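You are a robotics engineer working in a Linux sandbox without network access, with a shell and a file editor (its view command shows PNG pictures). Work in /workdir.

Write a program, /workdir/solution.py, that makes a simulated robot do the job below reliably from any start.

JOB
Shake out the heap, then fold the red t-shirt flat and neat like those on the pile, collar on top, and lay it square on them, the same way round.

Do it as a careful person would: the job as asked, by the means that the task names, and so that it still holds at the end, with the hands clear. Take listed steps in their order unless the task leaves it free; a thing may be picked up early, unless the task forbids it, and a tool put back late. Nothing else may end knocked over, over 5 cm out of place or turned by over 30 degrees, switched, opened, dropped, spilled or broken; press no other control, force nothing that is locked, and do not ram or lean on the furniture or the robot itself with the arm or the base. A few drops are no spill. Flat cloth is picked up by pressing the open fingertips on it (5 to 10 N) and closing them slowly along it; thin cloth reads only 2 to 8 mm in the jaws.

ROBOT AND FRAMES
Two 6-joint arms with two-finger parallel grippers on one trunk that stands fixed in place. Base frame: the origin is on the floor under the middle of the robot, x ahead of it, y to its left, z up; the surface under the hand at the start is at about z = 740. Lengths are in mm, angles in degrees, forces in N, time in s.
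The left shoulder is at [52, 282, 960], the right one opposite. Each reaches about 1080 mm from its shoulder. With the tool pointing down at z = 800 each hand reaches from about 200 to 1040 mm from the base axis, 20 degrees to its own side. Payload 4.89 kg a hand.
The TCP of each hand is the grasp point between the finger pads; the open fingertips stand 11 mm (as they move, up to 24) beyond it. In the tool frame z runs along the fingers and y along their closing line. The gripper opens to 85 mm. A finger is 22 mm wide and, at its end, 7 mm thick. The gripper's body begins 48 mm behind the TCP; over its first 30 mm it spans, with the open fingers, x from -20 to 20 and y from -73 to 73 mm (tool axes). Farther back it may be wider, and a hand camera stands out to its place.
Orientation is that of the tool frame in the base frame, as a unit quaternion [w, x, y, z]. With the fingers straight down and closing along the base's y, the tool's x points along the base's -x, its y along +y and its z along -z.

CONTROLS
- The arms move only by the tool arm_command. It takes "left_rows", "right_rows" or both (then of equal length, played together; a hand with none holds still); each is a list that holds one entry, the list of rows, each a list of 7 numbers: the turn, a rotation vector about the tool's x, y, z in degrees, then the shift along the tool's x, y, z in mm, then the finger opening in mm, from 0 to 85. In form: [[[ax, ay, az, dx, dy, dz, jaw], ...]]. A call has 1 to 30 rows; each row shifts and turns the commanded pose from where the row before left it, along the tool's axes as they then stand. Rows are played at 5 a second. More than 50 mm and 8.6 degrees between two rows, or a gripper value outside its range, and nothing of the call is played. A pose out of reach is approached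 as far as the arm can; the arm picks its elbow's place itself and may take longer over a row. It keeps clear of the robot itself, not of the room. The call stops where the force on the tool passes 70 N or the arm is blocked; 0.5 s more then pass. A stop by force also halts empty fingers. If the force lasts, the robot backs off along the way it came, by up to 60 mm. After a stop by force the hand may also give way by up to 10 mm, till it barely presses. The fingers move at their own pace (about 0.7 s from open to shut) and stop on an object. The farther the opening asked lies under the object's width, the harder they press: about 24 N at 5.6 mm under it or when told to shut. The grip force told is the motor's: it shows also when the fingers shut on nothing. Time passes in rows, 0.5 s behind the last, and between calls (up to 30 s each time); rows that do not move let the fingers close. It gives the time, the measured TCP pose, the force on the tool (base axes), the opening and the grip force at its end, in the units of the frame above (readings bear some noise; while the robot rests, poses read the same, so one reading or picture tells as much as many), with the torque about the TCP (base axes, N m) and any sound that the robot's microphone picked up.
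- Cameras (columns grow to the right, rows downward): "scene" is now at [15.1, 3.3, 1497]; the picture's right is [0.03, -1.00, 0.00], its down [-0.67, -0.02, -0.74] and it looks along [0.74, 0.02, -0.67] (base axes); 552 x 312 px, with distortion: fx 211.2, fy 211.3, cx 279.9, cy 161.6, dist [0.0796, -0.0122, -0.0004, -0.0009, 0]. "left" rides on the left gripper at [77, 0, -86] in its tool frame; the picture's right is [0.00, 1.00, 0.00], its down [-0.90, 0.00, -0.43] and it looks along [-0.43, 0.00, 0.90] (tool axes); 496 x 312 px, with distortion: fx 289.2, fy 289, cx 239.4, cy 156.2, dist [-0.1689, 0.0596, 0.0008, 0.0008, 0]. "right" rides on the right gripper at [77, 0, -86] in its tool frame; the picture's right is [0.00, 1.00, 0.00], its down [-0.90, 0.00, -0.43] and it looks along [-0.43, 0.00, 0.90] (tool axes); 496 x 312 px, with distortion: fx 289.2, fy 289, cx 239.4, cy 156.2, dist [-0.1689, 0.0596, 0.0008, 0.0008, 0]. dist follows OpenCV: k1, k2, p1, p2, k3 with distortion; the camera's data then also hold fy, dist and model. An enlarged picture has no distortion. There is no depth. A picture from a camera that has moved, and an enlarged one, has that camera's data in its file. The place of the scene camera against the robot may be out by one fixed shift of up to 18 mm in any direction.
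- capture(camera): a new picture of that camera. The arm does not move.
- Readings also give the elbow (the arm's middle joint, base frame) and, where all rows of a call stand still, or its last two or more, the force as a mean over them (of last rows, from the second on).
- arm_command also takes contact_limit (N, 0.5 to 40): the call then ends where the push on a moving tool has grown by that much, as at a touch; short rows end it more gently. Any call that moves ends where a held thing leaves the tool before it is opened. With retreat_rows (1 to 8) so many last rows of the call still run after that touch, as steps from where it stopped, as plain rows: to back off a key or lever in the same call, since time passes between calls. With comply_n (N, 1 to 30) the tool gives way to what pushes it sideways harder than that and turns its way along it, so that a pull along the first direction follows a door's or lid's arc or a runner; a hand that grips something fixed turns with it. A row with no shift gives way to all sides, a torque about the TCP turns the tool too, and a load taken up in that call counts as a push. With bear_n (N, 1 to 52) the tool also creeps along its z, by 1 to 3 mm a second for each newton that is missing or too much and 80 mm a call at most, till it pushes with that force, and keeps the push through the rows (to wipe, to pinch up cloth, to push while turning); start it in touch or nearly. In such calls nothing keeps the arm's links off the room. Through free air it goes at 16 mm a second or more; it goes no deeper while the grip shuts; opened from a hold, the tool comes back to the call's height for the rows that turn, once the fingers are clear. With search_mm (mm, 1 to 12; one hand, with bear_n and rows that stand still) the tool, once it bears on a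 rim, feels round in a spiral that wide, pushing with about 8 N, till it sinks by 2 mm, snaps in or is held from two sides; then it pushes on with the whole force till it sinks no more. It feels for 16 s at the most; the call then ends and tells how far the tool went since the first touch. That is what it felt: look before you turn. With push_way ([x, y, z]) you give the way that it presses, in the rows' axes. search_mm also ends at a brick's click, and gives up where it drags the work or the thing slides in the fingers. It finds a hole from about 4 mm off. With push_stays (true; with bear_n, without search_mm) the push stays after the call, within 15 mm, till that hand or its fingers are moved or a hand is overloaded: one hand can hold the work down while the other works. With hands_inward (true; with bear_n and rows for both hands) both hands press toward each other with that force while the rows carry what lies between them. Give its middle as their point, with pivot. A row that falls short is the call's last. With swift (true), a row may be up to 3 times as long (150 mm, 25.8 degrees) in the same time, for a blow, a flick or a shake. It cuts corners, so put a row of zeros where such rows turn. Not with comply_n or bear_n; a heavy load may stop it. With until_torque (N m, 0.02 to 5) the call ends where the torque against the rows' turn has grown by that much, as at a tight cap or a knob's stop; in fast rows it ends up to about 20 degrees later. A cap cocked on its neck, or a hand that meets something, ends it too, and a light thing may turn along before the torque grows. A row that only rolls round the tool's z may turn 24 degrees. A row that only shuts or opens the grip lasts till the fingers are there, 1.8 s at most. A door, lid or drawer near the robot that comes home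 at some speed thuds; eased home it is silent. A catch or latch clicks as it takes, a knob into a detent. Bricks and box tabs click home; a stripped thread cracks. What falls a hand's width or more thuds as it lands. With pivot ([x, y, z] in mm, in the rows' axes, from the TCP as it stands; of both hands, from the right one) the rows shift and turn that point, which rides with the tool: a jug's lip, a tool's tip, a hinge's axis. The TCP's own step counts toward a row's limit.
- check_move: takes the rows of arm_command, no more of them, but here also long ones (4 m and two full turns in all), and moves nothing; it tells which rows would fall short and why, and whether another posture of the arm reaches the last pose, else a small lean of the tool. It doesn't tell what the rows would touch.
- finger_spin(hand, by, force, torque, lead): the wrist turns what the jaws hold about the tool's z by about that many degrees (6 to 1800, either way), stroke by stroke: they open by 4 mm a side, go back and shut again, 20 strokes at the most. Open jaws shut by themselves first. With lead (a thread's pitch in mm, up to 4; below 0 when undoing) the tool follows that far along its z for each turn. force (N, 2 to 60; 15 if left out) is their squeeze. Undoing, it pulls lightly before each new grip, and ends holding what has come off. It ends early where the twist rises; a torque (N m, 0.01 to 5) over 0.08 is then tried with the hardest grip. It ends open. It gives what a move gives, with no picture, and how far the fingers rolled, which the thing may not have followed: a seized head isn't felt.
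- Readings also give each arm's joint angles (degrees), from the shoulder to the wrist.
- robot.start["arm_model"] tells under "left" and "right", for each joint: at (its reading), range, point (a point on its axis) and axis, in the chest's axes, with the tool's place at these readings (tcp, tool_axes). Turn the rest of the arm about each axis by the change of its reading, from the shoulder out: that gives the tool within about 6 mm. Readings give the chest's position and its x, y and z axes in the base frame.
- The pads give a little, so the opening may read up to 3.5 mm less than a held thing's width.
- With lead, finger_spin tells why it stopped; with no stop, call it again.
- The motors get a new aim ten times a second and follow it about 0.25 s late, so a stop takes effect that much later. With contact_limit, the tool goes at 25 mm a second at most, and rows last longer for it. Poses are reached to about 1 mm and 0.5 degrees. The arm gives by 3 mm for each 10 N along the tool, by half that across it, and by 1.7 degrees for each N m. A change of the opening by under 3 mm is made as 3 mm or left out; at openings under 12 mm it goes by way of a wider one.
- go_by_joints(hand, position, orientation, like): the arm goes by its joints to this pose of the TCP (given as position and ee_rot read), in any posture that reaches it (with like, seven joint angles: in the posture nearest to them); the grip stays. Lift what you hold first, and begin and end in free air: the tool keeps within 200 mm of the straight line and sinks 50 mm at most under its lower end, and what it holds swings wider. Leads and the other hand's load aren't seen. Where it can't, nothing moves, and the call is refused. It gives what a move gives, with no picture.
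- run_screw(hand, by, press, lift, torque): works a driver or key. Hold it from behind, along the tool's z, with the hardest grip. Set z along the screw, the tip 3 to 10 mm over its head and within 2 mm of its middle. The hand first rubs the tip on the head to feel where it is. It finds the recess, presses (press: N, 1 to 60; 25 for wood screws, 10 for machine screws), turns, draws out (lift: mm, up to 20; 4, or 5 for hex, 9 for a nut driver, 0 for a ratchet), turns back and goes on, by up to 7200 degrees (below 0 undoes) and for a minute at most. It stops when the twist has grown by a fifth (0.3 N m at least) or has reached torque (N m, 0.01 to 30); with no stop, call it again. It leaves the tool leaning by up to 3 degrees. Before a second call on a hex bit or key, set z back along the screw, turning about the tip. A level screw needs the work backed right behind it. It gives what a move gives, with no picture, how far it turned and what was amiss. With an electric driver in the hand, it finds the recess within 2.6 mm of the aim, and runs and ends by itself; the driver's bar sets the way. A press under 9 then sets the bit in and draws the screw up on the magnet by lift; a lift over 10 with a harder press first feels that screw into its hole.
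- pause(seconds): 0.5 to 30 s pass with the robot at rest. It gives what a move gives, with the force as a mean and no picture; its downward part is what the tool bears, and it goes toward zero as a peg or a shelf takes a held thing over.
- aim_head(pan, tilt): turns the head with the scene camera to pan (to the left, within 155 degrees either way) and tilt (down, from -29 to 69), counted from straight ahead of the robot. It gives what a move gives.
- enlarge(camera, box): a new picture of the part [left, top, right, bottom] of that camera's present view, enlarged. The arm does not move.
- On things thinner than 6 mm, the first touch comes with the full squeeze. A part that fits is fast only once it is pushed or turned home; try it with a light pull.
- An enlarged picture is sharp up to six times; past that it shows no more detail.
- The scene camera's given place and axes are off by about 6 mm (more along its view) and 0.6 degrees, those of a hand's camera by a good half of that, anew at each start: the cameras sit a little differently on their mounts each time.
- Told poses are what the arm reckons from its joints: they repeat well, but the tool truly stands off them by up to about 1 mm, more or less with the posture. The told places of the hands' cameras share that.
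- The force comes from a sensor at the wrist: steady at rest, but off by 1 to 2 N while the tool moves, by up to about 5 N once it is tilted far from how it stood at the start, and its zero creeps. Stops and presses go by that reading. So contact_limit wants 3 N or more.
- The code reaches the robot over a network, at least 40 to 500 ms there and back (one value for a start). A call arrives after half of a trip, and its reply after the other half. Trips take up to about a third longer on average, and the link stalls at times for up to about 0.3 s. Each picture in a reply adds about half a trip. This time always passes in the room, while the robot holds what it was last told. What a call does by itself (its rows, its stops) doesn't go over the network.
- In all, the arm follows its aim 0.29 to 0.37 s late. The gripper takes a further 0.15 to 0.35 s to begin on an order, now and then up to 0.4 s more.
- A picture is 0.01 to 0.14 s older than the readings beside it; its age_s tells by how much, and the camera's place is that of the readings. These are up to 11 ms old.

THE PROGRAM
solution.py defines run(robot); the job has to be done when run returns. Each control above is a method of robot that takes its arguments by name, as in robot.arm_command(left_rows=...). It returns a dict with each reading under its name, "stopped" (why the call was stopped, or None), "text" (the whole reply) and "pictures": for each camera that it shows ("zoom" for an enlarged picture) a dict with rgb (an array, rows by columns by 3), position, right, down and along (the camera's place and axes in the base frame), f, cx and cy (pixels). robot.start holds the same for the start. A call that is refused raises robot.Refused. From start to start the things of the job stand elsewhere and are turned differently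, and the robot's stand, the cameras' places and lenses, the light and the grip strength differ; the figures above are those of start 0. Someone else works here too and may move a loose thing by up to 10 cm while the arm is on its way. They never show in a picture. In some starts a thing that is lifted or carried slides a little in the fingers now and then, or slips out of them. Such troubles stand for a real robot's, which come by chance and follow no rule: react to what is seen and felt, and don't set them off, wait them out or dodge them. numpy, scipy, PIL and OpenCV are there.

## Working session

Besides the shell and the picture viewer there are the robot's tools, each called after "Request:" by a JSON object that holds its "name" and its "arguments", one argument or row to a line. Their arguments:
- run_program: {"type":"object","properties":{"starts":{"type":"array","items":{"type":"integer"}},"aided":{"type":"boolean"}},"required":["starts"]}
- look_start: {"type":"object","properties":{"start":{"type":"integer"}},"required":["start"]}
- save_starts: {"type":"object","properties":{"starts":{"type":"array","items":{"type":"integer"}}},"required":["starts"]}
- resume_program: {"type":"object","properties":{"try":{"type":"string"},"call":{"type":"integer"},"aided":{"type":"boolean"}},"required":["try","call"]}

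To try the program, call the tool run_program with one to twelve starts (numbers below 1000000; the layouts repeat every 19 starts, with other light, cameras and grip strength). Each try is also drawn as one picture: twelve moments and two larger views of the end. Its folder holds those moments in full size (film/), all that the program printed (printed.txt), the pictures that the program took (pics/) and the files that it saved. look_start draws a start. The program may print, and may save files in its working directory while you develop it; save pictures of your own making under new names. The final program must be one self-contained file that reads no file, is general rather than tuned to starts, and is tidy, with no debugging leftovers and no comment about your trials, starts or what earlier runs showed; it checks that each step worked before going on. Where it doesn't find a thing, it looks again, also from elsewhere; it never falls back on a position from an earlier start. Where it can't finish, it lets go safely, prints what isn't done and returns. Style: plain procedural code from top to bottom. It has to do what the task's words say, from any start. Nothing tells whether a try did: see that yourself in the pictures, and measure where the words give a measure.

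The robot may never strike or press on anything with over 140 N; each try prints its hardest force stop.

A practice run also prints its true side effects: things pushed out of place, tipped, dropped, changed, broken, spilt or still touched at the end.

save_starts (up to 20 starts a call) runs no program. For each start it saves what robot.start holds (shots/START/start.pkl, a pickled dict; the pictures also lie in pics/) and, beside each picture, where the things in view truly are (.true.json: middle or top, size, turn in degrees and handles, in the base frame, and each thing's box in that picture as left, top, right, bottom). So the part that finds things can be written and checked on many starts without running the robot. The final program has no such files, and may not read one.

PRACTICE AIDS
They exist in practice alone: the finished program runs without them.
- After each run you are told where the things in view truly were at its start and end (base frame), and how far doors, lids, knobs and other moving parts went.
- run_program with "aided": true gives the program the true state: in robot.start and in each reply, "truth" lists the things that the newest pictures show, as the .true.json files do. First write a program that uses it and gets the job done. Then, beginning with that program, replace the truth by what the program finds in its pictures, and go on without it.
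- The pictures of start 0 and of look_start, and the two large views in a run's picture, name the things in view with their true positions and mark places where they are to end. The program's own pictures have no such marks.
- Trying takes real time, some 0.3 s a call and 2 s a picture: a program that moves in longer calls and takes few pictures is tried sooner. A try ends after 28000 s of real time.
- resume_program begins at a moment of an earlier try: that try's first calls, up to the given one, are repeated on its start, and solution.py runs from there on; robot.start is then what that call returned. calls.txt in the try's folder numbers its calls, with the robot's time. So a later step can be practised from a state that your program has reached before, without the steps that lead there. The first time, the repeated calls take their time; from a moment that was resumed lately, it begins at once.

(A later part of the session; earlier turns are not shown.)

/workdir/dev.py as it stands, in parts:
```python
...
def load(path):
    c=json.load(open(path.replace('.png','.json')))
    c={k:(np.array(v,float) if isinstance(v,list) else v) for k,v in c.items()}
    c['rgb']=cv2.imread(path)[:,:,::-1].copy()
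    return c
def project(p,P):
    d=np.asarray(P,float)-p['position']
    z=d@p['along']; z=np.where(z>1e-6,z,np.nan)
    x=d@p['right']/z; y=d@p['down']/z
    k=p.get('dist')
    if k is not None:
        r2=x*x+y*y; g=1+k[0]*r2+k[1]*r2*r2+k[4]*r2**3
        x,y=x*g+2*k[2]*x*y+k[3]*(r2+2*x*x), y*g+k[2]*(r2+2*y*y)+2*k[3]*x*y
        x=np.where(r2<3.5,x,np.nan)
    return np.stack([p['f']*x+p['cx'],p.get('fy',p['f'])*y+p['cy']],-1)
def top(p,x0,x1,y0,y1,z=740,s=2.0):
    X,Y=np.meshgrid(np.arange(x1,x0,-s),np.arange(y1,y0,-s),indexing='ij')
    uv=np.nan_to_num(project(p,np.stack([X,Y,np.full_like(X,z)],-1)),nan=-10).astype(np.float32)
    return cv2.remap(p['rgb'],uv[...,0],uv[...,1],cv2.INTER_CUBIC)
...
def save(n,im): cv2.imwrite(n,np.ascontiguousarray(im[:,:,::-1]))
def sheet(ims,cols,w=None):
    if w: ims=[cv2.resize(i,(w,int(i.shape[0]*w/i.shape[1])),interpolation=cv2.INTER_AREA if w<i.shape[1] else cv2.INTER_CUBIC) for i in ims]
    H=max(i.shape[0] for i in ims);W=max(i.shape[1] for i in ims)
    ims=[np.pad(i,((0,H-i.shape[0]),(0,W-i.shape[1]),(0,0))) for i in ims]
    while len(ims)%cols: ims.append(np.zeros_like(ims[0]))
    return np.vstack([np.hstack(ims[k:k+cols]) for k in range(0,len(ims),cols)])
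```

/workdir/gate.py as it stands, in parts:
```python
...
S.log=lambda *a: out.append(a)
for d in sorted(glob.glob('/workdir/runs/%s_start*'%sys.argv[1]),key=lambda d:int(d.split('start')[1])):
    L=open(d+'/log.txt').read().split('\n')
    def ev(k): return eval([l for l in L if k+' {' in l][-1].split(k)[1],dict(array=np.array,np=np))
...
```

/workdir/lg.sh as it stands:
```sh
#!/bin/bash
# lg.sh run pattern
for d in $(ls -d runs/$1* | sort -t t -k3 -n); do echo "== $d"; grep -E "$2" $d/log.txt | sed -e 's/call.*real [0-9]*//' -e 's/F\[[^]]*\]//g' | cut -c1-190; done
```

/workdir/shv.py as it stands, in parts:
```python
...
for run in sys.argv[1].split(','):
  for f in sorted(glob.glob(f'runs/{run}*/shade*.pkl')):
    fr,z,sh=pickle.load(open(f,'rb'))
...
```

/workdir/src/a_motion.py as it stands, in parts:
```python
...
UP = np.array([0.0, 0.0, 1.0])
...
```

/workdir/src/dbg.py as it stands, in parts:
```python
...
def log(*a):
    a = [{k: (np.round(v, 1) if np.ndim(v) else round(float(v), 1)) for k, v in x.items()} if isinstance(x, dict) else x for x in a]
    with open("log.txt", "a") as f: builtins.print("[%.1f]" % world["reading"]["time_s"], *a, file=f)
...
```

Request:
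{"name": "run_program", "arguments": {
  "starts": [76,96,41,80,81,82,65,67,87,88,73,56],
  "aided": true
}}

```text
start 76: the program ran to its end; ended at 997 s after 442 calls; force stops 0; side effects: none; picture: runs/026_start76/film.png
truly, at the start (base frame, mm): red t-shirt middle [818.0, 15.0, 772.0], its own corners (two of the hem, then the upper outer ends) [[806.0, 93.0, 741.0], [821.0, 22.0, 741.0], [725.0, -44.0, 741.0], [885.0, 75.0, 741.0]], the middle of its top edge [804.0, -71.0, 745.0], 20% lying open; door middle [814.0, 599.0, 999.0], turned to 0.0 degrees (shut 0.0, open 100.0); light switch rocker middle [884.0, -50.0, 1193.0], turned to 7.0 degrees (shut -7.0, open 7.0)
truly, at the end (base frame, mm): red t-shirt middle [645.0, -518.0, 806.0], its own corners (two of the hem, then the upper outer ends) [[713.0, -400.0, 793.0], [736.0, -511.0, 797.0], [725.0, -515.0, 809.0], [657.0, -554.0, 808.0]], the middle of its top edge [749.0, -473.0, 788.0], 26% lying open; folded blue t-shirt middle [639.0, -522.0, 779.0], turned -70.0 degrees; folded yellow t-shirt middle [653.0, -510.0, 758.0], turned -73.0 degrees; white laundry board middle [650.0, -513.0, 744.0], turned -72.0 degrees
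truly, parts that move: door turns from 0 (shut) to 100 (open) degrees: 0 at the start, 0 to 0 on the way, 0 at the end; light switch rocker turns from -7 (shut) to 7 (open) degrees: 7 at the start, 7 to 7 on the way, 7 at the end

start 96: the program ran to its end; ended at 765 s after 320 calls; force stops 0; side effects: none; picture: runs/026_start96/film.png
truly, at the start (base frame, mm): red t-shirt middle [793.0, -241.0, 772.0], its own corners (two of the hem, then the upper outer ends) [[798.0, -162.0, 741.0], [797.0, -235.0, 741.0], [689.0, -278.0, 741.0], [876.0, -195.0, 741.0]], the middle of its top edge [761.0, -321.0, 745.0], 20% lying open; door middle [864.0, 350.0, 999.0], turned to 0.0 degrees (shut 0.0, open 100.0); light switch rocker middle [934.0, -300.0, 1193.0], turned to 7.0 degrees (shut -7.0, open 7.0)
truly, at the end (base frame, mm): red t-shirt middle [517.0, -796.0, 804.0], its own corners (two of the hem, then the upper outer ends) [[582.0, -734.0, 800.0], [640.0, -827.0, 794.0], [523.0, -758.0, 798.0], [565.0, -800.0, 810.0]], the middle of its top edge [627.0, -742.0, 791.0], 28% lying open; folded blue t-shirt middle [535.0, -792.0, 779.0], turned -62.0 degrees; folded yellow t-shirt middle [542.0, -788.0, 758.0], turned -65.0 degrees; white laundry board middle [539.0, -786.0, 744.0], turned -64.0 degrees
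truly, parts that move: door turns from 0 (shut) to 100 (open) degrees: 0 at the start, 0 to 0 on the way, 0 at the end; light switch rocker turns from -7 (shut) to 7 (open) degrees: 7 at the start, 7 to 7 on the way, 7 at the end

start 41: the program ran to its end; ended at 729 s after 336 calls; force stops 0; side effects: none; picture: runs/026_start41/film.png
truly, at the start (base frame, mm): red t-shirt middle [822.0, -139.0, 772.0], its own corners (two of the hem, then the upper outer ends) [[833.0, -61.0, 741.0], [828.0, -133.0, 741.0], [718.0, -171.0, 741.0], [890.0, -103.0, 746.0]], the middle of its top edge [786.0, -218.0, 745.0], 19% lying open; light switch rocker middle [884.0, -200.0, 1193.0], turned to 7.0 degrees (shut -7.0, open 7.0); door middle [814.0, 449.0, 999.0], turned to 0.0 degrees (shut 0.0, open 100.0)
truly, at the end (base frame, mm): red t-shirt middle [606.0, -673.0, 803.0], its own corners (two of the hem, then the upper outer ends) [[702.0, -698.0, 795.0], [707.0, -738.0, 803.0], [615.0, -645.0, 799.0], [647.0, -700.0, 813.0]], the middle of its top edge [716.0, -685.0, 804.0], 26% lying open; folded blue t-shirt middle [625.0, -675.0, 779.0], turned -94.0 degrees; folded yellow t-shirt middle [635.0, -677.0, 758.0], turned -97.0 degrees; white laundry board middle [633.0, -672.0, 744.0], turned -96.0 degrees
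truly, parts that move: light switch rocker turns from -7 (shut) to 7 (open) degrees: 7 at the start, 7 to 7 on the way, 7 at the end; door turns from 0 (shut) to 100 (open) degrees: 0 at the start, 0 to 0 on the way, 0 at the end

start 80: the program ran to its end; ended at 878 s after 343 calls; force stops 0; side effects: none; picture: runs/026_start80/film.png
truly, at the start (base frame, mm): red t-shirt middle [827.0, -165.0, 773.0], its own corners (two of the hem, then the upper outer ends) [[828.0, -86.0, 741.0], [833.0, -159.0, 741.0], [728.0, -210.0, 741.0], [894.0, -118.0, 747.0]], the middle of its top edge [801.0, -249.0, 745.0], 19% lying open; light switch rocker middle [884.0, -200.0, 1193.0], turned to 7.0 degrees (shut -7.0, open 7.0); door middle [814.0, 449.0, 999.0], turned to 0.0 degrees (shut 0.0, open 100.0)
truly, at the end (base frame, mm): red t-shirt middle [458.0, -660.0, 805.0], its own corners (two of the hem, then the upper outer ends) [[550.0, -679.0, 802.0], [534.0, -711.0, 806.0], [491.0, -669.0, 795.0], [443.0, -702.0, 803.0]], the middle of its top edge [575.0, -700.0, 791.0], 26% lying open; folded blue t-shirt middle [472.0, -663.0, 779.0], turned -105.0 degrees; folded yellow t-shirt middle [482.0, -663.0, 758.0], turned -108.0 degrees; white laundry board middle [479.0, -660.0, 744.0], turned -106.0 degrees
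truly, parts that move: light switch rocker turns from -7 (shut) to 7 (open) degrees: 7 at the start, 7 to 7 on the way, 7 at the end; door turns from 0 (shut) to 100 (open) degrees: 0 at the start, 0 to 0 on the way, 0 at the end

start 81: the program ran to its end; ended at 1039 s after 490 calls; force stops 0; side effects: none; picture: runs/026_start81/film.png
truly, at the start (base frame, mm): red t-shirt middle [750.0, -168.0, 771.0], its own corners (two of the hem, then the upper outer ends) [[776.0, -96.0, 733.0], [755.0, -164.0, 741.0], [639.0, -177.0, 741.0], [839.0, -145.0, 742.0]], the middle of its top edge [697.0, -238.0, 745.0], 20% lying open; door middle [764.0, 349.0, 999.0], turned to 0.0 degrees (shut 0.0, open 100.0); light switch rocker middle [834.0, -300.0, 1193.0], turned to 7.0 degrees (shut -7.0, open 7.0)
truly, at the end (base frame, mm): red t-shirt middle [499.0, -786.0, 803.0], its own corners (two of the hem, then the upper outer ends) [[594.0, -702.0, 794.0], [613.0, -851.0, 799.0], [572.0, -810.0, 801.0], [506.0, -838.0, 805.0]], the middle of its top edge [609.0, -746.0, 794.0], 27% lying open; folded blue t-shirt middle [510.0, -787.0, 779.0], turned -84.0 degrees; folded yellow t-shirt middle [524.0, -779.0, 758.0], turned -87.0 degrees; white laundry board middle [528.0, -780.0, 744.0], turned -86.0 degrees
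truly, parts that move: door turns from 0 (shut) to 100 (open) degrees: 0 at the start, 0 to 0 on the way, 0 at the end; light switch rocker turns from -7 (shut) to 7 (open) degrees: 7 at the start, 7 to 7 on the way, 7 at the end

start 82: the program ran to its end; ended at 1151 s after 443 calls; force stops 0; side effects: none; picture: runs/026_start82/film.png
truly, at the start (base frame, mm): red t-shirt middle [783.0, -314.0, 772.0], its own corners (two of the hem, then the upper outer ends) [[755.0, -239.0, 741.0], [784.0, -306.0, 741.0], [703.0, -390.0, 741.0], [840.0, -239.0, 741.0]], the middle of its top edge [786.0, -401.0, 745.0], 20% lying open; door middle [814.0, 300.0, 999.0], turned to 0.0 degrees (shut 0.0, open 100.0); light switch rocker middle [884.0, -350.0, 1193.0], turned to 7.0 degrees (shut -7.0, open 7.0); folded blue t-shirt middle [598.0, -769.0, 779.0], turned -73.0 degrees; folded yellow t-shirt middle [607.0, -758.0, 758.0], turned -75.0 degrees; white laundry board middle [601.0, -763.0, 744.0], turned -74.0 degrees
truly, at the end (base frame, mm): red t-shirt middle [575.0, -775.0, 804.0], its own corners (two of the hem, then the upper outer ends) [[685.0, -715.0, 803.0], [693.0, -784.0, 813.0], [596.0, -760.0, 813.0], [568.0, -809.0, 802.0]], the middle of its top edge [662.0, -746.0, 806.0], 26% lying open; folded blue t-shirt middle [596.0, -769.0, 779.0], turned -72.0 degrees; folded yellow t-shirt middle [606.0, -758.0, 758.0], turned -75.0 degrees; white laundry board middle [601.0, -763.0, 744.0], turned -74.0 degrees
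truly, parts that move: door turns from 0 (shut) to 100 (open) degrees: 0 at the start, 0 to 0 on the way, 0 at the end; light switch rocker turns from -7 (shut) to 7 (open) degrees: 7 at the start, 7 to 7 on the way, 7 at the end

start 65: the program ran to its end; ended at 736 s after 349 calls; force stops 0; side effects: none; picture: runs/026_start65/film.png
truly, at the start (base frame, mm): red t-shirt middle [785.0, -129.0, 772.0], its own corners (two of the hem, then the upper outer ends) [[803.0, -52.0, 741.0], [790.0, -124.0, 741.0], [676.0, -149.0, 741.0], [874.0, -99.0, 741.0]], the middle of its top edge [740.0, -204.0, 745.0], 20% lying open; door middle [814.0, 499.0, 999.0], turned to 0.0 degrees (shut 0.0, open 100.0); light switch rocker middle [884.0, -150.0, 1193.0], turned to 7.0 degrees (shut -7.0, open 7.0); folded blue t-shirt middle [536.0, -579.0, 779.0], turned -114.0 degrees; folded yellow t-shirt middle [545.0, -575.0, 758.0], turned -117.0 degrees; white laundry board middle [543.0, -577.0, 744.0], turned -115.0 degrees
truly, at the end (base frame, mm): red t-shirt middle [506.0, -567.0, 804.0], its own corners (two of the hem, then the upper outer ends) [[611.0, -569.0, 792.0], [587.0, -623.0, 801.0], [541.0, -552.0, 806.0], [544.0, -601.0, 822.0]], the middle of its top edge [609.0, -619.0, 810.0], 26% lying open; folded blue t-shirt middle [515.0, -569.0, 779.0], turned -112.0 degrees; folded yellow t-shirt middle [532.0, -568.0, 758.0], turned -116.0 degrees; white laundry board middle [543.0, -577.0, 744.0], turned -115.0 degrees
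truly, parts that move: door turns from 0 (shut) to 100 (open) degrees: 0 at the start, 0 to 0 on the way, 0 at the end; light switch rocker turns from -7 (shut) to 7 (open) degrees: 7 at the start, 7 to 7 on the way, 7 at the end

start 67: the program ran to its end; ended at 679 s after 285 calls; force stops 0; side effects: none; picture: runs/026_start67/film.png
truly, at the start (base frame, mm): red t-shirt middle [706.0, -274.0, 772.0], its own corners (two of the hem, then the upper outer ends) [[734.0, -200.0, 741.0], [712.0, -270.0, 741.0], [596.0, -279.0, 741.0], [799.0, -255.0, 741.0]], the middle of its top edge [652.0, -342.0, 745.0], 21% lying open; door middle [764.0, 350.0, 999.0], turned to 0.0 degrees (shut 0.0, open 100.0); light switch rocker middle [834.0, -300.0, 1193.0], turned to 7.0 degrees (shut -7.0, open 7.0)
truly, at the end (base frame, mm): red t-shirt middle [470.0, -775.0, 804.0], its own corners (two of the hem, then the upper outer ends) [[563.0, -762.0, 809.0], [579.0, -804.0, 794.0], [466.0, -740.0, 806.0], [494.0, -807.0, 802.0]], the middle of its top edge [581.0, -769.0, 792.0], 26% lying open; folded blue t-shirt middle [476.0, -777.0, 779.0], turned -90.0 degrees; folded yellow t-shirt middle [490.0, -776.0, 758.0], turned -93.0 degrees; white laundry board middle [486.0, -773.0, 744.0], turned -92.0 degrees
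truly, parts that move: door turns from 0 (shut) to 100 (open) degrees: 0 at the start, 0 to 0 on the way, 0 at the end; light switch rocker turns from -7 (shut) to 7 (open) degrees: 7 at the start, 7 to 7 on the way, 7 at the end

start 87: the program ran to its end; ended at 940 s after 443 calls; force stops 0; side effects: none; picture: runs/026_start87/film.png
truly, at the start (base frame, mm): red t-shirt middle [776.0, -237.0, 772.0], its own corners (two of the hem, then the upper outer ends) [[745.0, -164.0, 741.0], [777.0, -230.0, 741.0], [699.0, -317.0, 741.0], [830.0, -160.0, 741.0]], the middle of its top edge [782.0, -324.0, 745.0], 21% lying open; door middle [864.0, 350.0, 999.0], turned to 0.0 degrees (shut 0.0, open 100.0)
truly, at the end (base frame, mm): red t-shirt middle [615.0, -825.0, 803.0], its own corners (two of the hem, then the upper outer ends) [[713.0, -797.0, 798.0], [713.0, -855.0, 795.0], [639.0, -810.0, 798.0], [666.0, -790.0, 803.0]], the middle of its top edge [727.0, -826.0, 795.0], 27% lying open; folded blue t-shirt middle [618.0, -828.0, 779.0], turned -94.0 degrees; folded yellow t-shirt middle [628.0, -830.0, 758.0], turned -97.0 degrees; white laundry board middle [623.0, -826.0, 744.0], turned -97.0 degrees
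truly, parts that move: door turns from 0 (shut) to 100 (open) degrees: 0 at the start, 0 to 0 on the way, 0 at the end; light switch rocker turns from -7 (shut) to 7 (open) degrees: 7 at the start, 7 to 7 on the way, 7 at the end

start 88: the program ran to its end; ended at 1056 s after 460 calls; force stops 0; side effects: none; picture: runs/026_start88/film.png
truly, at the start (base frame, mm): red t-shirt middle [700.0, -41.0, 772.0], its own corners (two of the hem, then the upper outer ends) [[723.0, 35.0, 741.0], [705.0, -36.0, 741.0], [590.0, -53.0, 741.0], [791.0, -16.0, 741.0]], the middle of its top edge [649.0, -112.0, 745.0], 21% lying open; light switch rocker middle [834.0, -100.0, 1193.0], turned to 7.0 degrees (shut -7.0, open 7.0); door middle [764.0, 549.0, 999.0], turned to 0.0 degrees (shut 0.0, open 100.0)
truly, at the end (base frame, mm): red t-shirt middle [424.0, -175.0, 757.0], its own corners (two of the hem, then the upper outer ends) [[307.0, -382.0, 744.0], [437.0, -271.0, 758.0], [549.0, 30.0, 766.0], [381.0, -340.0, 747.0]], the middle of its top edge [508.0, -135.0, 742.0], 35% lying open; light switch rocker middle [834.0, -100.0, 1193.0], turned to 7.0 degrees (shut -7.0, open 7.0)
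truly, parts that move: light switch rocker turns from -7 (shut) to 7 (open) degrees: 7 at the start, 7 to 7 on the way, 7 at the end; door turns from 0 (shut) to 100 (open) degrees: 0 at the start, 0 to 0 on the way, 0 at the end
Not done: the red shirt doesn't lie neatly folded on the pile, because the shirt couldn't be laid out flat.

start 73: the program ran to its end; ended at 635 s after 296 calls; force stops 0; side effects: none; picture: runs/026_start73/film.png
truly, at the start (base frame, mm): red t-shirt middle [835.0, 140.0, 773.0], its own corners (two of the hem, then the upper outer ends) [[802.0, 211.0, 741.0], [839.0, 148.0, 741.0], [769.0, 55.0, 741.0], [882.0, 221.0, 741.0]], the middle of its top edge [851.0, 53.0, 745.0], 20% lying open; light switch rocker middle [884.0, 50.0, 1193.0], turned to 7.0 degrees (shut -7.0, open 7.0); door middle [814.0, 699.0, 999.0], turned to 0.0 degrees (shut 0.0, open 100.0)
truly, at the end (base frame, mm): red t-shirt middle [626.0, -467.0, 803.0], its own corners (two of the hem, then the upper outer ends) [[743.0, -465.0, 796.0], [734.0, -500.0, 796.0], [634.0, -448.0, 794.0], [642.0, -499.0, 804.0]], the middle of its top edge [738.0, -484.0, 804.0], 27% lying open; folded blue t-shirt middle [634.0, -465.0, 779.0], turned -103.0 degrees; folded yellow t-shirt middle [644.0, -466.0, 758.0], turned -105.0 degrees; white laundry board middle [640.0, -462.0, 744.0], turned -104.0 degrees
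truly, parts that move: light switch rocker turns from -7 (shut) to 7 (open) degrees: 7 at the start, 7 to 7 on the way, 7 at the end; door turns from 0 (shut) to 100 (open) degrees: 0 at the start, 0 to 0 on the way, 0 at the end

start 56: the program ran to its end; ended at 802 s after 343 calls; force stops 0; side effects: none; picture: runs/026_start56/film.png
truly, at the start (base frame, mm): red t-shirt middle [829.0, -15.0, 773.0], its own corners (two of the hem, then the upper outer ends) [[823.0, 64.0, 742.0], [835.0, -8.0, 741.0], [734.0, -69.0, 741.0], [882.0, 39.0, 747.0]], the middle of its top edge [811.0, -101.0, 745.0], 19% lying open; light switch rocker middle [884.0, -50.0, 1193.0], turned to 7.0 degrees (shut -7.0, open 7.0); door middle [814.0, 599.0, 999.0], turned to 0.0 degrees (shut 0.0, open 100.0)
truly, at the end (base frame, mm): red t-shirt middle [611.0, -488.0, 806.0], its own corners (two of the hem, then the upper outer ends) [[718.0, -476.0, 795.0], [698.0, -523.0, 801.0], [620.0, -472.0, 807.0], [630.0, -525.0, 812.0]], the middle of its top edge [715.0, -510.0, 791.0], 25% lying open; folded blue t-shirt middle [622.0, -493.0, 779.0], turned -99.0 degrees; folded yellow t-shirt middle [631.0, -497.0, 758.0], turned -101.0 degrees; white laundry board middle [627.0, -490.0, 744.0], turned -100.0 degrees
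truly, parts that move: light switch rocker turns from -7 (shut) to 7 (open) degrees: 7 at the start, 7 to 7 on the way, 7 at the end; door turns from 0 (shut) to 100 (open) degrees: 0 at the start, 0 to 0 on the way, 0 at the end
```

```bash
cd /workdir && ./lg.sh 026 "on pile|DONE|GAVE|SETB|!!|variant|tight" | sed -e 's/\.0//g' -e 's/; the commanded.*//' | cut -c1-120 | grep -v forced
```

```text
== runs/026_start41
[253.7]   variant 132
[276.9]   on pile [[-13, 9], [-8, 8], [-8, 3]] [18. -3.] slid [0.2 3. ]
[295.8]   on pile [[1, 4], [2, 2], [-6, -1]] [21. -8.] slid [0. 0.]
[312.6]   on pile [[1, 6], [3, 2], [5, -2]] [-5. 14.] slid [0. 0.]
[312.6] DONE
[664.2]   variant 125
[685.8]   on pile [[-8, 10], [-4, 7], [-7, -2]] [21. -4.] slid [0.2 3. ]
[703.6]   on pile [[-18, 15], [-7, 7], [-2, -1]] [-9. 19.] slid [0.1 1. ]
[728.5]   on pile [[0, 11], [4, 4], [-6, -5]] [-8. 18.] slid [0. 0.]
[728.5] DONE
== runs/026_start56
[290.2]   variant 125
[313.3]   on pile [[-7, 19], [-3, 15], [-2, 10]] [3. 2.] slid [0.3 2. ]
[336.4]   on pile [[7, 11], [8, 8], [2, 8]] [ 8. -1.] slid [0. 0.]
[336.4] DONE
[775.4]   variant 132
[801.5]   on pile [[0, 7], [2, 3], [-1, -10]] [-1. -1.] slid [0. 0.]
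[801.5] DONE
== runs/026_start65
[249.1]   variant 132
[271]   on pile [[19, 0], [8, -6], [-7, -7]] [13. -1.] slid [0. 0.]
[288.3]   on pile [[9, 9], [1, 3], [-9, -3]] [18. -5.] slid [0. 0.]
[305.9]   on pile [[11, 10], [7, 4], [-3, -2]] [-9. 12.] slid [0. 0.]
[305.9] DONE
[697.1]   variant 125
[718.1]   on pile [[0, 9], [1, 5], [-1, 3]] [24. -9.] slid [-5.5  2.3]
[736.1]   on pile [[4, 6], [-0, 7], [2, 2]] [-13.  21.] slid [0. 0.]
[736.1] DONE
== runs/026_start67
[279.9]   variant 132
[303.8]   on pile [[1, 19], [4, 8], [2, -4]] [7. 5.] slid [0. 0.]
[303.8] GAVE UP the folded shirt isn't square or not of the pile's size
[406.1]   !! left hand out of reach, approached as far as the arm can: row 2 (row 2: the arm would meet the other arm; s
[406.1] SETBACK the left hand didn't get to its place
[460.7]   tight left 7 [  75. -122.   16.    3.   25.    0.    0.]
[460.7]   tight right 7 [  75. -378.   16.   93.    7.   36.    0.]
[467.2]   tight left 4 [  37. -122.   61.    3.   16.    0.   55.]
[467.2]   tight right 4 [  49. -398.   59.   93.   -2.   36.   55.]
[654.9]   variant 125
[677.7]   on pile [[0, -4], [6, 2], [6, -2]] [15.  4.] slid [0. 0.]
[677.7] DONE
== runs/026_start73
[265.5]   variant 132
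[288.3]   on pile [[11, 0], [9, 5], [2, 3]] [7. 9.] slid [0. 0.]
[288.3] DONE
[614.2]   variant 125
[635]   on pile [[2, 8], [0, 9], [-3, 3]] [ 5. -3.] slid [0. 0.]
[635] DONE
== runs/026_start76
[268.9]   variant 125
[289.4]   on pile [[-2, 13], [-1, 6], [-5, -4]] [17. -7.] slid [0. 0.]
[305.4]   on pile [[-1, 2], [0, 7], [-5, 1]] [-8.  8.] slid [0. 0.]
[305.4] DONE
[975.8]   variant 132
[997.1]   on pile [[5, 6], [3, -6], [3, -11]] [13.  2.] slid [0. 0.]
[997.1] DONE
== runs/026_start80
[276.2]   variant 125
[299.7]   on pile [[-17, 19], [-7, 15], [2, 4]] [9. 9.] slid [0.7 2.9]
[321.1]   on pile [[3, 7], [5, 3], [7, -2]] [12.  5.] slid [0. 0.]
[321.1] DONE
[851.4]   variant 132
[876]   on pile [[-1, 5], [6, 3], [4, -2]] [ 7. 10.] slid [0. 0.]
[876] DONE
== runs/026_start81
[219.2]   variant 132
[240.2]   on pile [[16, 8], [13, 8], [12, -3]] [15.  4.] slid [0. 0.]
[240.2] DONE
[543.4] SETBACK the left hand holds no cloth
[883.6] SETBACK the left hand holds no cloth
[905.9] SETBACK the left hand holds no cloth
[976.7]   variant 125
[997.4]   on pile [[25, 6], [10, 1], [5, -11]] [10.  1.] slid [0. 0.]
[1017]   on pile [[20, 19], [8, 9], [3, -4]] [14. -5.] slid [0. 0.]
[1038.5]   on pile [[18, 17], [6, 9], [6, -2]] [-11.  13.] slid [0. 0.]
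[1038.5] DONE
== runs/026_start82
[312.2]   variant 125
[336.3]   on pile [[5, 9], [-4, 4], [3, -4]] [14. -2.] slid [0. 0.]
[336.3] DONE
[1081.6]   variant 132
[1105.3]   on pile [[-11, 11], [-2, 8], [1, -4]] [26. -5.] slid [-1.   2.8]
[1127.1]   on pile [[-19, 4], [-5, 4], [4, -4]] [ 6. 13.] slid [-0.3  0.9]
[1149.7]   on pile [[-7, 7], [3, 4], [8, -5]] [ 2. 12.] slid [0. 0.]
[1149.7] DONE
== runs/026_start87
[190.2]   tight left 6 [ 440. -159.   49.  -82.   26.  -16.    0.]
[245.5]   variant 132
[267.8]   on pile [[4, 2], [6, 7], [5, -2]] [-2.  3.] slid [0. 0.]
[267.8] DONE
[900.3]   variant 125
[921.2]   on pile [[-5, 19], [-1, 14], [-1, 11]] [7. 3.] slid [0. 0.]
[940.1]   on pile [[14, 7], [13, 7], [5, 5]] [14. -1.] slid [0. 0.]
[940.1] DONE
== runs/026_start88
[232.7]   variant 125
[254.5]   on pile [[-7, -0], [-1, -6], [2, -11]] [18. -4.] slid [0. 0.]
[271.9]   on pile [[-15, -5], [-6, -5], [2, -10]] [-8. 11.] slid [1.  1.7]
[271.9] GAVE UP the collar doesn't show in the middle on top
[1052.4] GAVE UP the shirt couldn't be laid out flat
== runs/026_start96
[285]   variant 125
[306.5]   on pile [[-3, 5], [3, 7], [2, 0]] [-2.  9.] slid [0. 0.]
[306.5] DONE
[742.2]   variant 132
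[764.1]   on pile [[10, 8], [13, 8], [15, -1]] [2. 9.] slid [0. 0.]
[764.1] DONE
```

```bash
cd /workdir && cat > endv.py <<'E'
import sys,glob,os,pickle,re
from dev import *
# endv.py run first|last|all cols [starts]: pictures on the pile, in the pile's frame, for each round
run,which,cols=sys.argv[1:4]; ims=[]; S=float(os.environ.get('S',1.0))
only=sys.argv[4].split(',') if len(sys.argv)>4 else None
def unit(a): return np.array([np.cos(np.radians(a)),np.sin(np.radians(a))])
T=140; H=120
for d in sorted(glob.glob(f'runs/{run}*'),key=lambda d:int(d.split('start')[1].split('_')[0])):
    if only and d.split('start')[1].split('_')[0] not in only: continue
    ps=[(f,pickle.load(open(f,'rb'))) for f in sorted(glob.glob(f'{d}/k*_end.pkl'),key=lambda f:int(os.path.basename(f)[1:].split('_')[0]))]
    ls=[(float(l[1:].split(']')[0]),eval(l.split('pile')[1],dict(array=np.array,np=np))) for l in open(d+'/log.txt') if "pile {" in l]
    for k,(t0,q) in enumerate(ls):
        t1=ls[k+1][0] if k+1<len(ls) else 1e9
        mine=[x for x in ps if t0<x[1]['time']<t1]; pairs=list(zip(mine[::2],mine[1::2]))
        mid,h,L,W=q['middle'],q['heading'],q['length'],q['width']
        for (f,p),(f2,p2) in {'first':pairs[:1],'last':pairs[-1:],'all':pairs}[which]:
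            a,b=np.meshgrid(np.arange(T,-T,-S),np.arange(H,-H,-S),indexing='ij')
            P=mid+a[...,None]*unit(h)+b[...,None]*unit(h+90); v=[]
            for pp in (p,p2):
                uv=np.nan_to_num(project(pp,np.concatenate([P,np.full(a.shape+(1,),66.)],-1)),nan=-10).astype(np.float32)
                v.append(cv2.remap(pp['rgb'],uv[...,0],uv[...,1],cv2.INTER_CUBIC))
            cs=[np.array(np.nonzero(np.log(x[...,0]+6.)-np.log(x[...,1]+6.)>0.52)).mean(1) for x in v]; e=np.nan_to_num((cs[0]-cs[1])/2).clip(-15,15)
            im=cv2.warpAffine(v[1],np.float32([[1,0,e[1]],[0,1,e[0]]]),v[1].shape[1::-1])
            cv2.rectangle(im,(int((H-W/2)/S),int((T-L/2)/S)),(int((H+W/2)/S),int((T+L/2)/S)),(0,255,0),1)
            t=d.split('start')[1]+' r%d '%(k+1)+os.path.basename(f)[:-8]
            cv2.putText(im,t,(3,14),0,0.5,(0,0,0),3); cv2.putText(im,t,(3,14),0,0.5,(0,255,255),1); ims.append(im)
save(os.environ.get('O','v/a.png'),sheet(ims,int(cols)))
E
python endv.py 026 last 8
```

```text
(no output)
```

View /workdir/v/a.png

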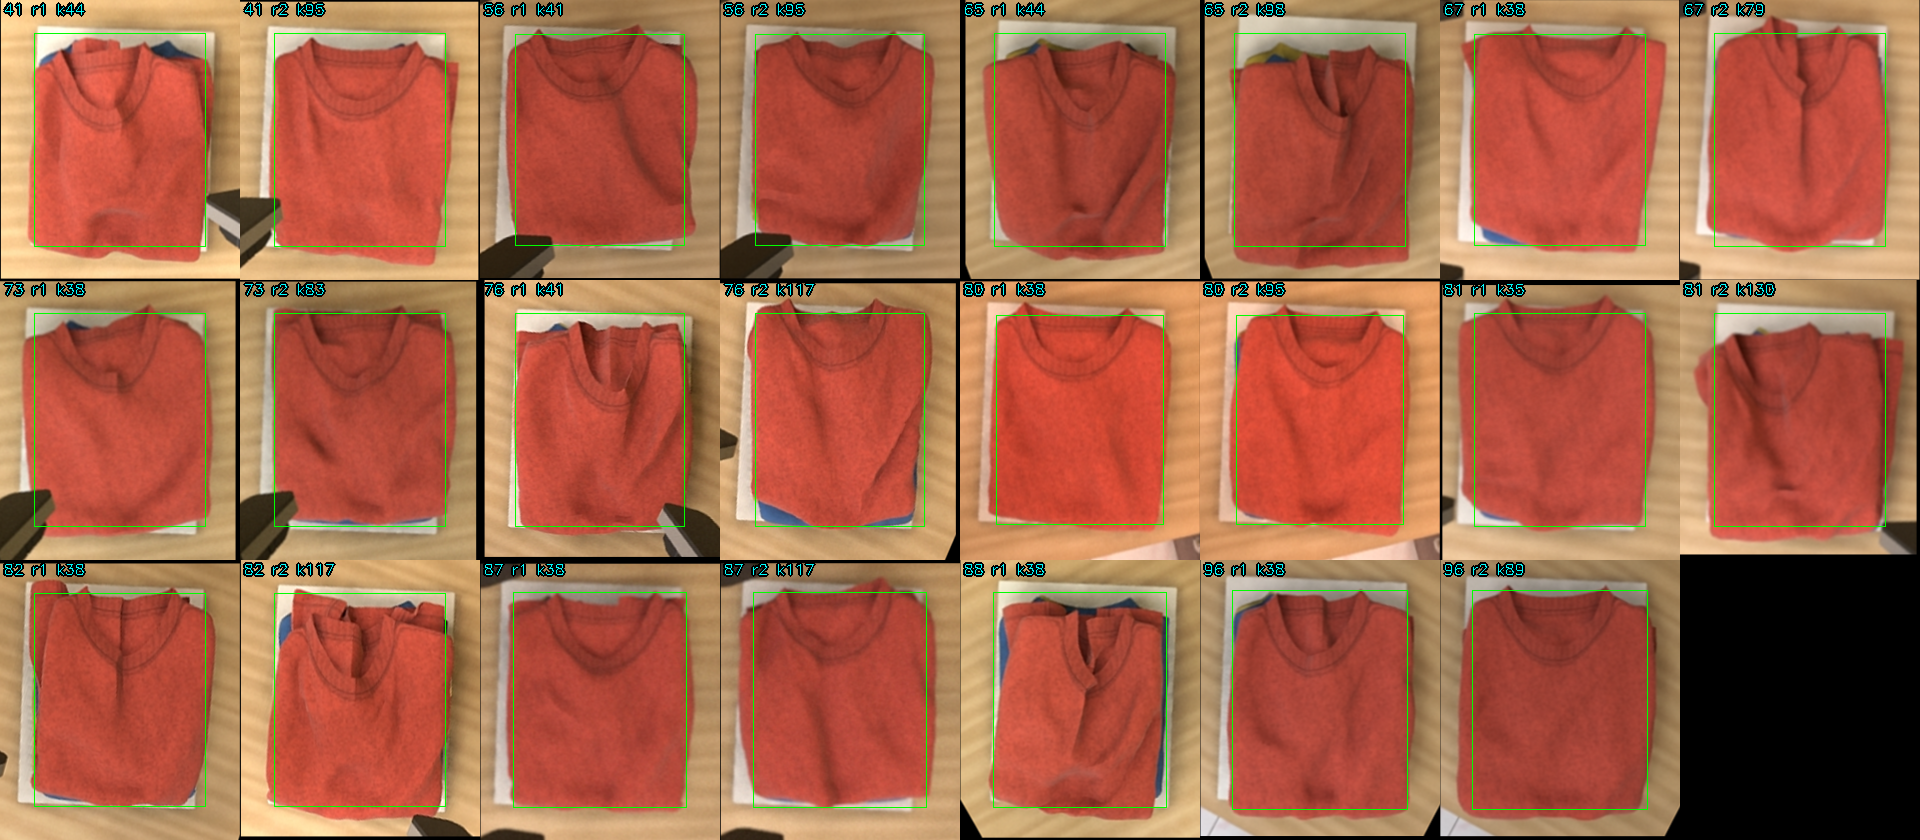

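```bash
cd /workdir && python endv.py 026 first 8; ./lg.sh 026 "  packet|seam" | sed -e "s/{'middle.*'length'://" -e "s/'heading'.*} //" -e 's/  */ /g' | awk '/^==/{printf "\n%s ",$2; next} /packet/{printf "%s%s/%s%s|", $3,$5$6$7,"o",$(NF-3)}' | cut -c1-230
```

```text
runs/026_start41 217.7,[1.13.9]out/o6|218.3,[2.5.4]out/o7|217.6,[3.54.7]out/o3|216.1,[-4.43.2]out/ocorners|210.6,[-3.4-1.5]out/o3|219.8,[2.67.7]out/o6|
runs/026_start56 220.1,[4.97.7]out/o8|217.9,[11.36.3]out/o4|219.9,[13.38.3]out/o4|214.2,[0.92.6]out/o6|208.9,[5.7-2.4]/ocorners|214.4,[0.73.]/o5|
runs/026_start65 215.1,[-4.31.8]out/o10|225.5,[17.112.2]out/o3|216.2,[6.12.9]out/o8|203.9,[2.8-9.5]/o9|223.0,[7.19.7]out/o3|223.3,[4.110./o7|
runs/026_start67 208.2,[0.9-4.3]/o7|219.6,[12.8.9]out/o7|225.5,[9.714.8]/o16|213.3,[1.42.6]out/o11|222.8,[11.410.6]out/ocorners|230.9,[1.818.8]/o4|
runs/026_start73 216.6,[4.83.7]out/o9|224.5,[11.110.9]out/o2|224.7,[8.511.1]/o3|211.9,[6.1-1.7]/o7|211.8,[8.1-1.7]/ocorners|215.8,[5.82.3]out/o3|
runs/026_start76 209.8,[-0.1-2.9]out/o5|220.1,[0.48.]/o3|212.2,[1.50.1]out/o3|205.5,[-4.4-6.6]out/o6|225.3,[3.912.5]/o4|229.4,[-1.516.7]out/o8|
runs/026_start80 215.0,[3.87.]/o6|217.5,[6.9.4]out/ocorners|220.0,[6.211.9]/o2|204.0,[-2.7-4.1]out/o12|216.0,[5.77.9]out/o4|220.1,[4.512./o3|
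runs/026_start81 220.4,[2.68.1]out/ocorners|220.8,[22.98.1]out/o4|231.6,[18.218.9]out/o3|221.7,[0.89.]/o4|225.5,[19.212.6]out/ocorners|215.7,[14.92.8]out/o12|
runs/026_start82 225.1,[10.411.4]out/o8|216.3,[21.72.7]out/o10|224.2,[2.610.5]/o7|216.2,[4.52.6]out/o6|216.8,[10.73.]/ocorners|225.7,[1.111.9]/o4|
runs/026_start87 225.9,[2.99.7]out/o7|216.0,[8.31.6]out/o4|216.2,[7.1.7]out/o4|217.4,[6.93.]/o8|219.3,[19.63.9]out/o5|227.0,[18.811.6]out/o3|
runs/026_start88 218.7,[-6.22.4]out/ocorners|220.5,[1.95.8]out/o6|212.1,[-14.5-2.6]out/o5|
runs/026_start96 215.9,[-2.3-2.1]out/o11|224.9,[7.56.]/ocorners|228.3,[4.9.4]out/ocorners|219.6,[-2.50.7]out/o10|226.9,[16.37.8]out/ocorners|233.0,[16.213.9]out/o3|
```

View /workdir/v/a.png

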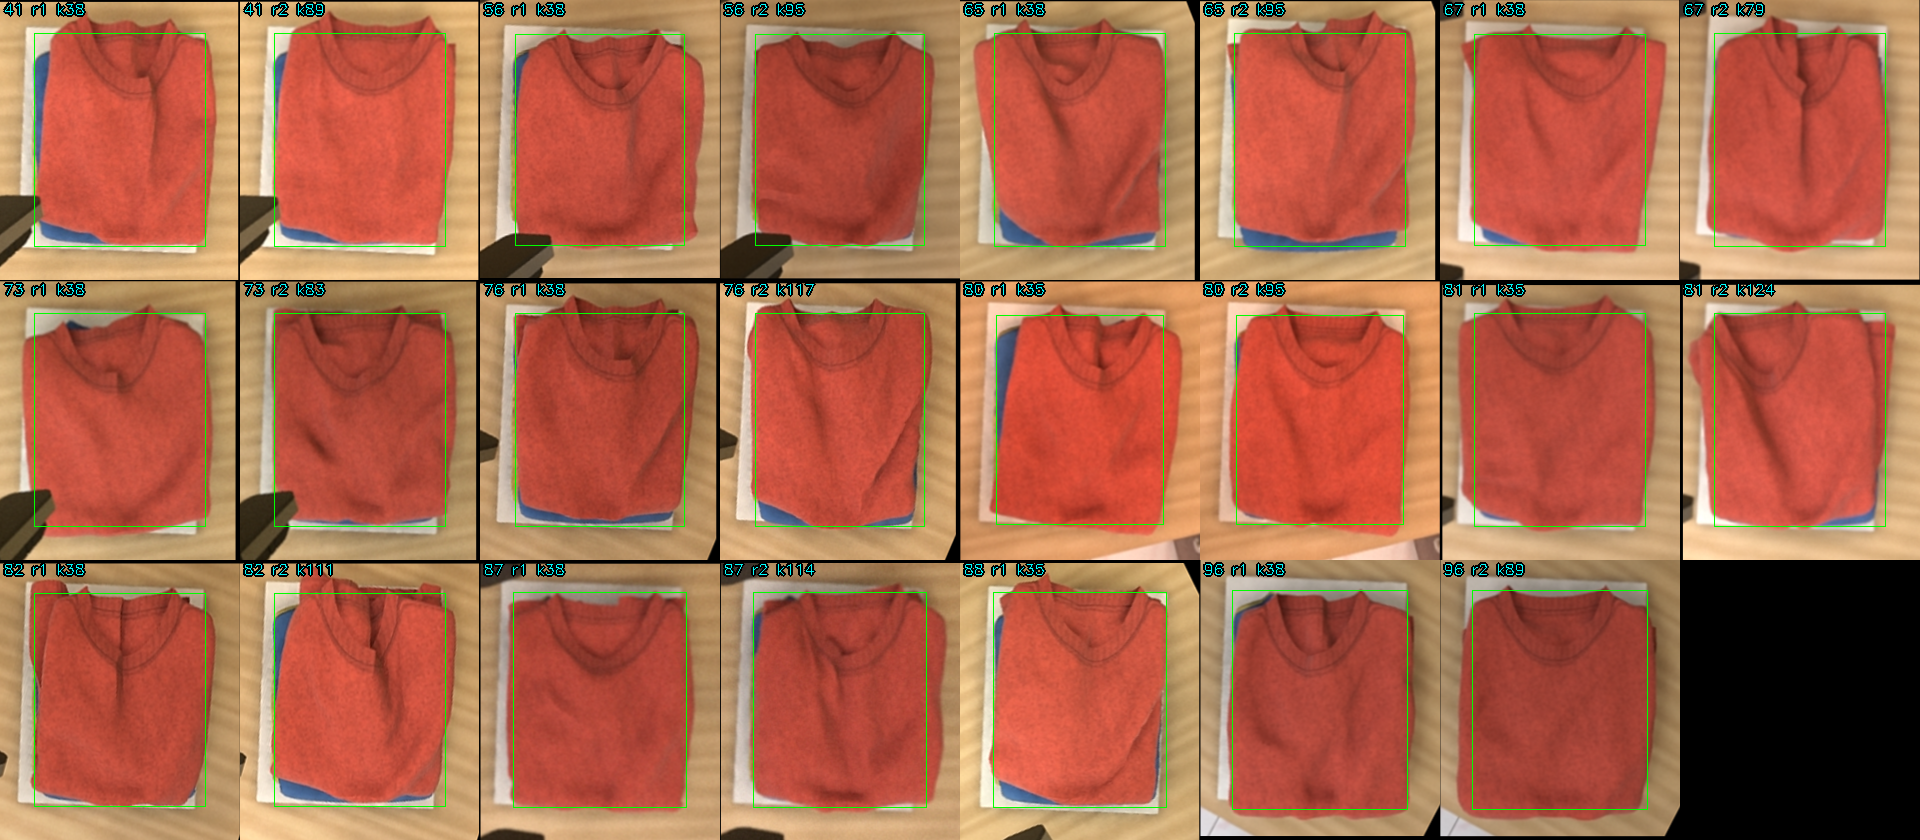

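```bash
cd /workdir && cat > seq.py <<'E'
import sys,glob,os,pickle,re
from dev import *
rows=[]; W=int(os.environ.get('W',120)); N=int(os.environ.get('N',16))
for d in sorted(glob.glob('runs/%s_start*'%sys.argv[1]),key=lambda d:int(d.split('start')[1])):
    if len(sys.argv)>2 and d.split('start')[1] not in sys.argv[2].split(','): continue
    L=open(d+'/log.txt').read().split('\n')
    tg=[float(l[1:].split(']')[0]) for l in L if 'GAVE UP' in l][:1]+[0]
    if os.environ.get('ALL'): tg=[0]
    last={round(float(l[1:].split(']')[0])):re.search(r"last \[(.*?)\]",l).group(1).strip("'")[:4] for l in L if '] last' in l}
    fs=sorted(glob.glob(d+'/k*_over.pkl'),key=lambda f:int(os.path.basename(f)[1:].split('_')[0]))
    ims=[]
    for f in fs:
        p=pickle.load(open(f,'rb'))
        if p['time']<tg[0] or not last.get(round(p['time']),'x') and tg[0] and p['position'][1]>-400 and len(ims)==0 and 0: continue
        if round(p['time']) not in last: continue
        im=cv2.resize(top(p,-30,560,-570,20,3,590/W),(W,W))
        cv2.putText(im,d.split('start')[1]+' '+os.path.basename(f)[1:].split('_')[0]+' '+last[round(p['time'])],(2,11),0,0.38,(0,0,0),1); ims.append(im)
    if tg[0]: ims=ims[1:]
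    while len(ims)%N: ims.append(np.zeros((W,W,3),np.uint8))
    rows+=[np.hstack(ims[i:i+N]) for i in range(0,len(ims),N)]
save('v/a.png',np.vstack(rows))
E
python seq.py 026
```

```text
(no output)
```

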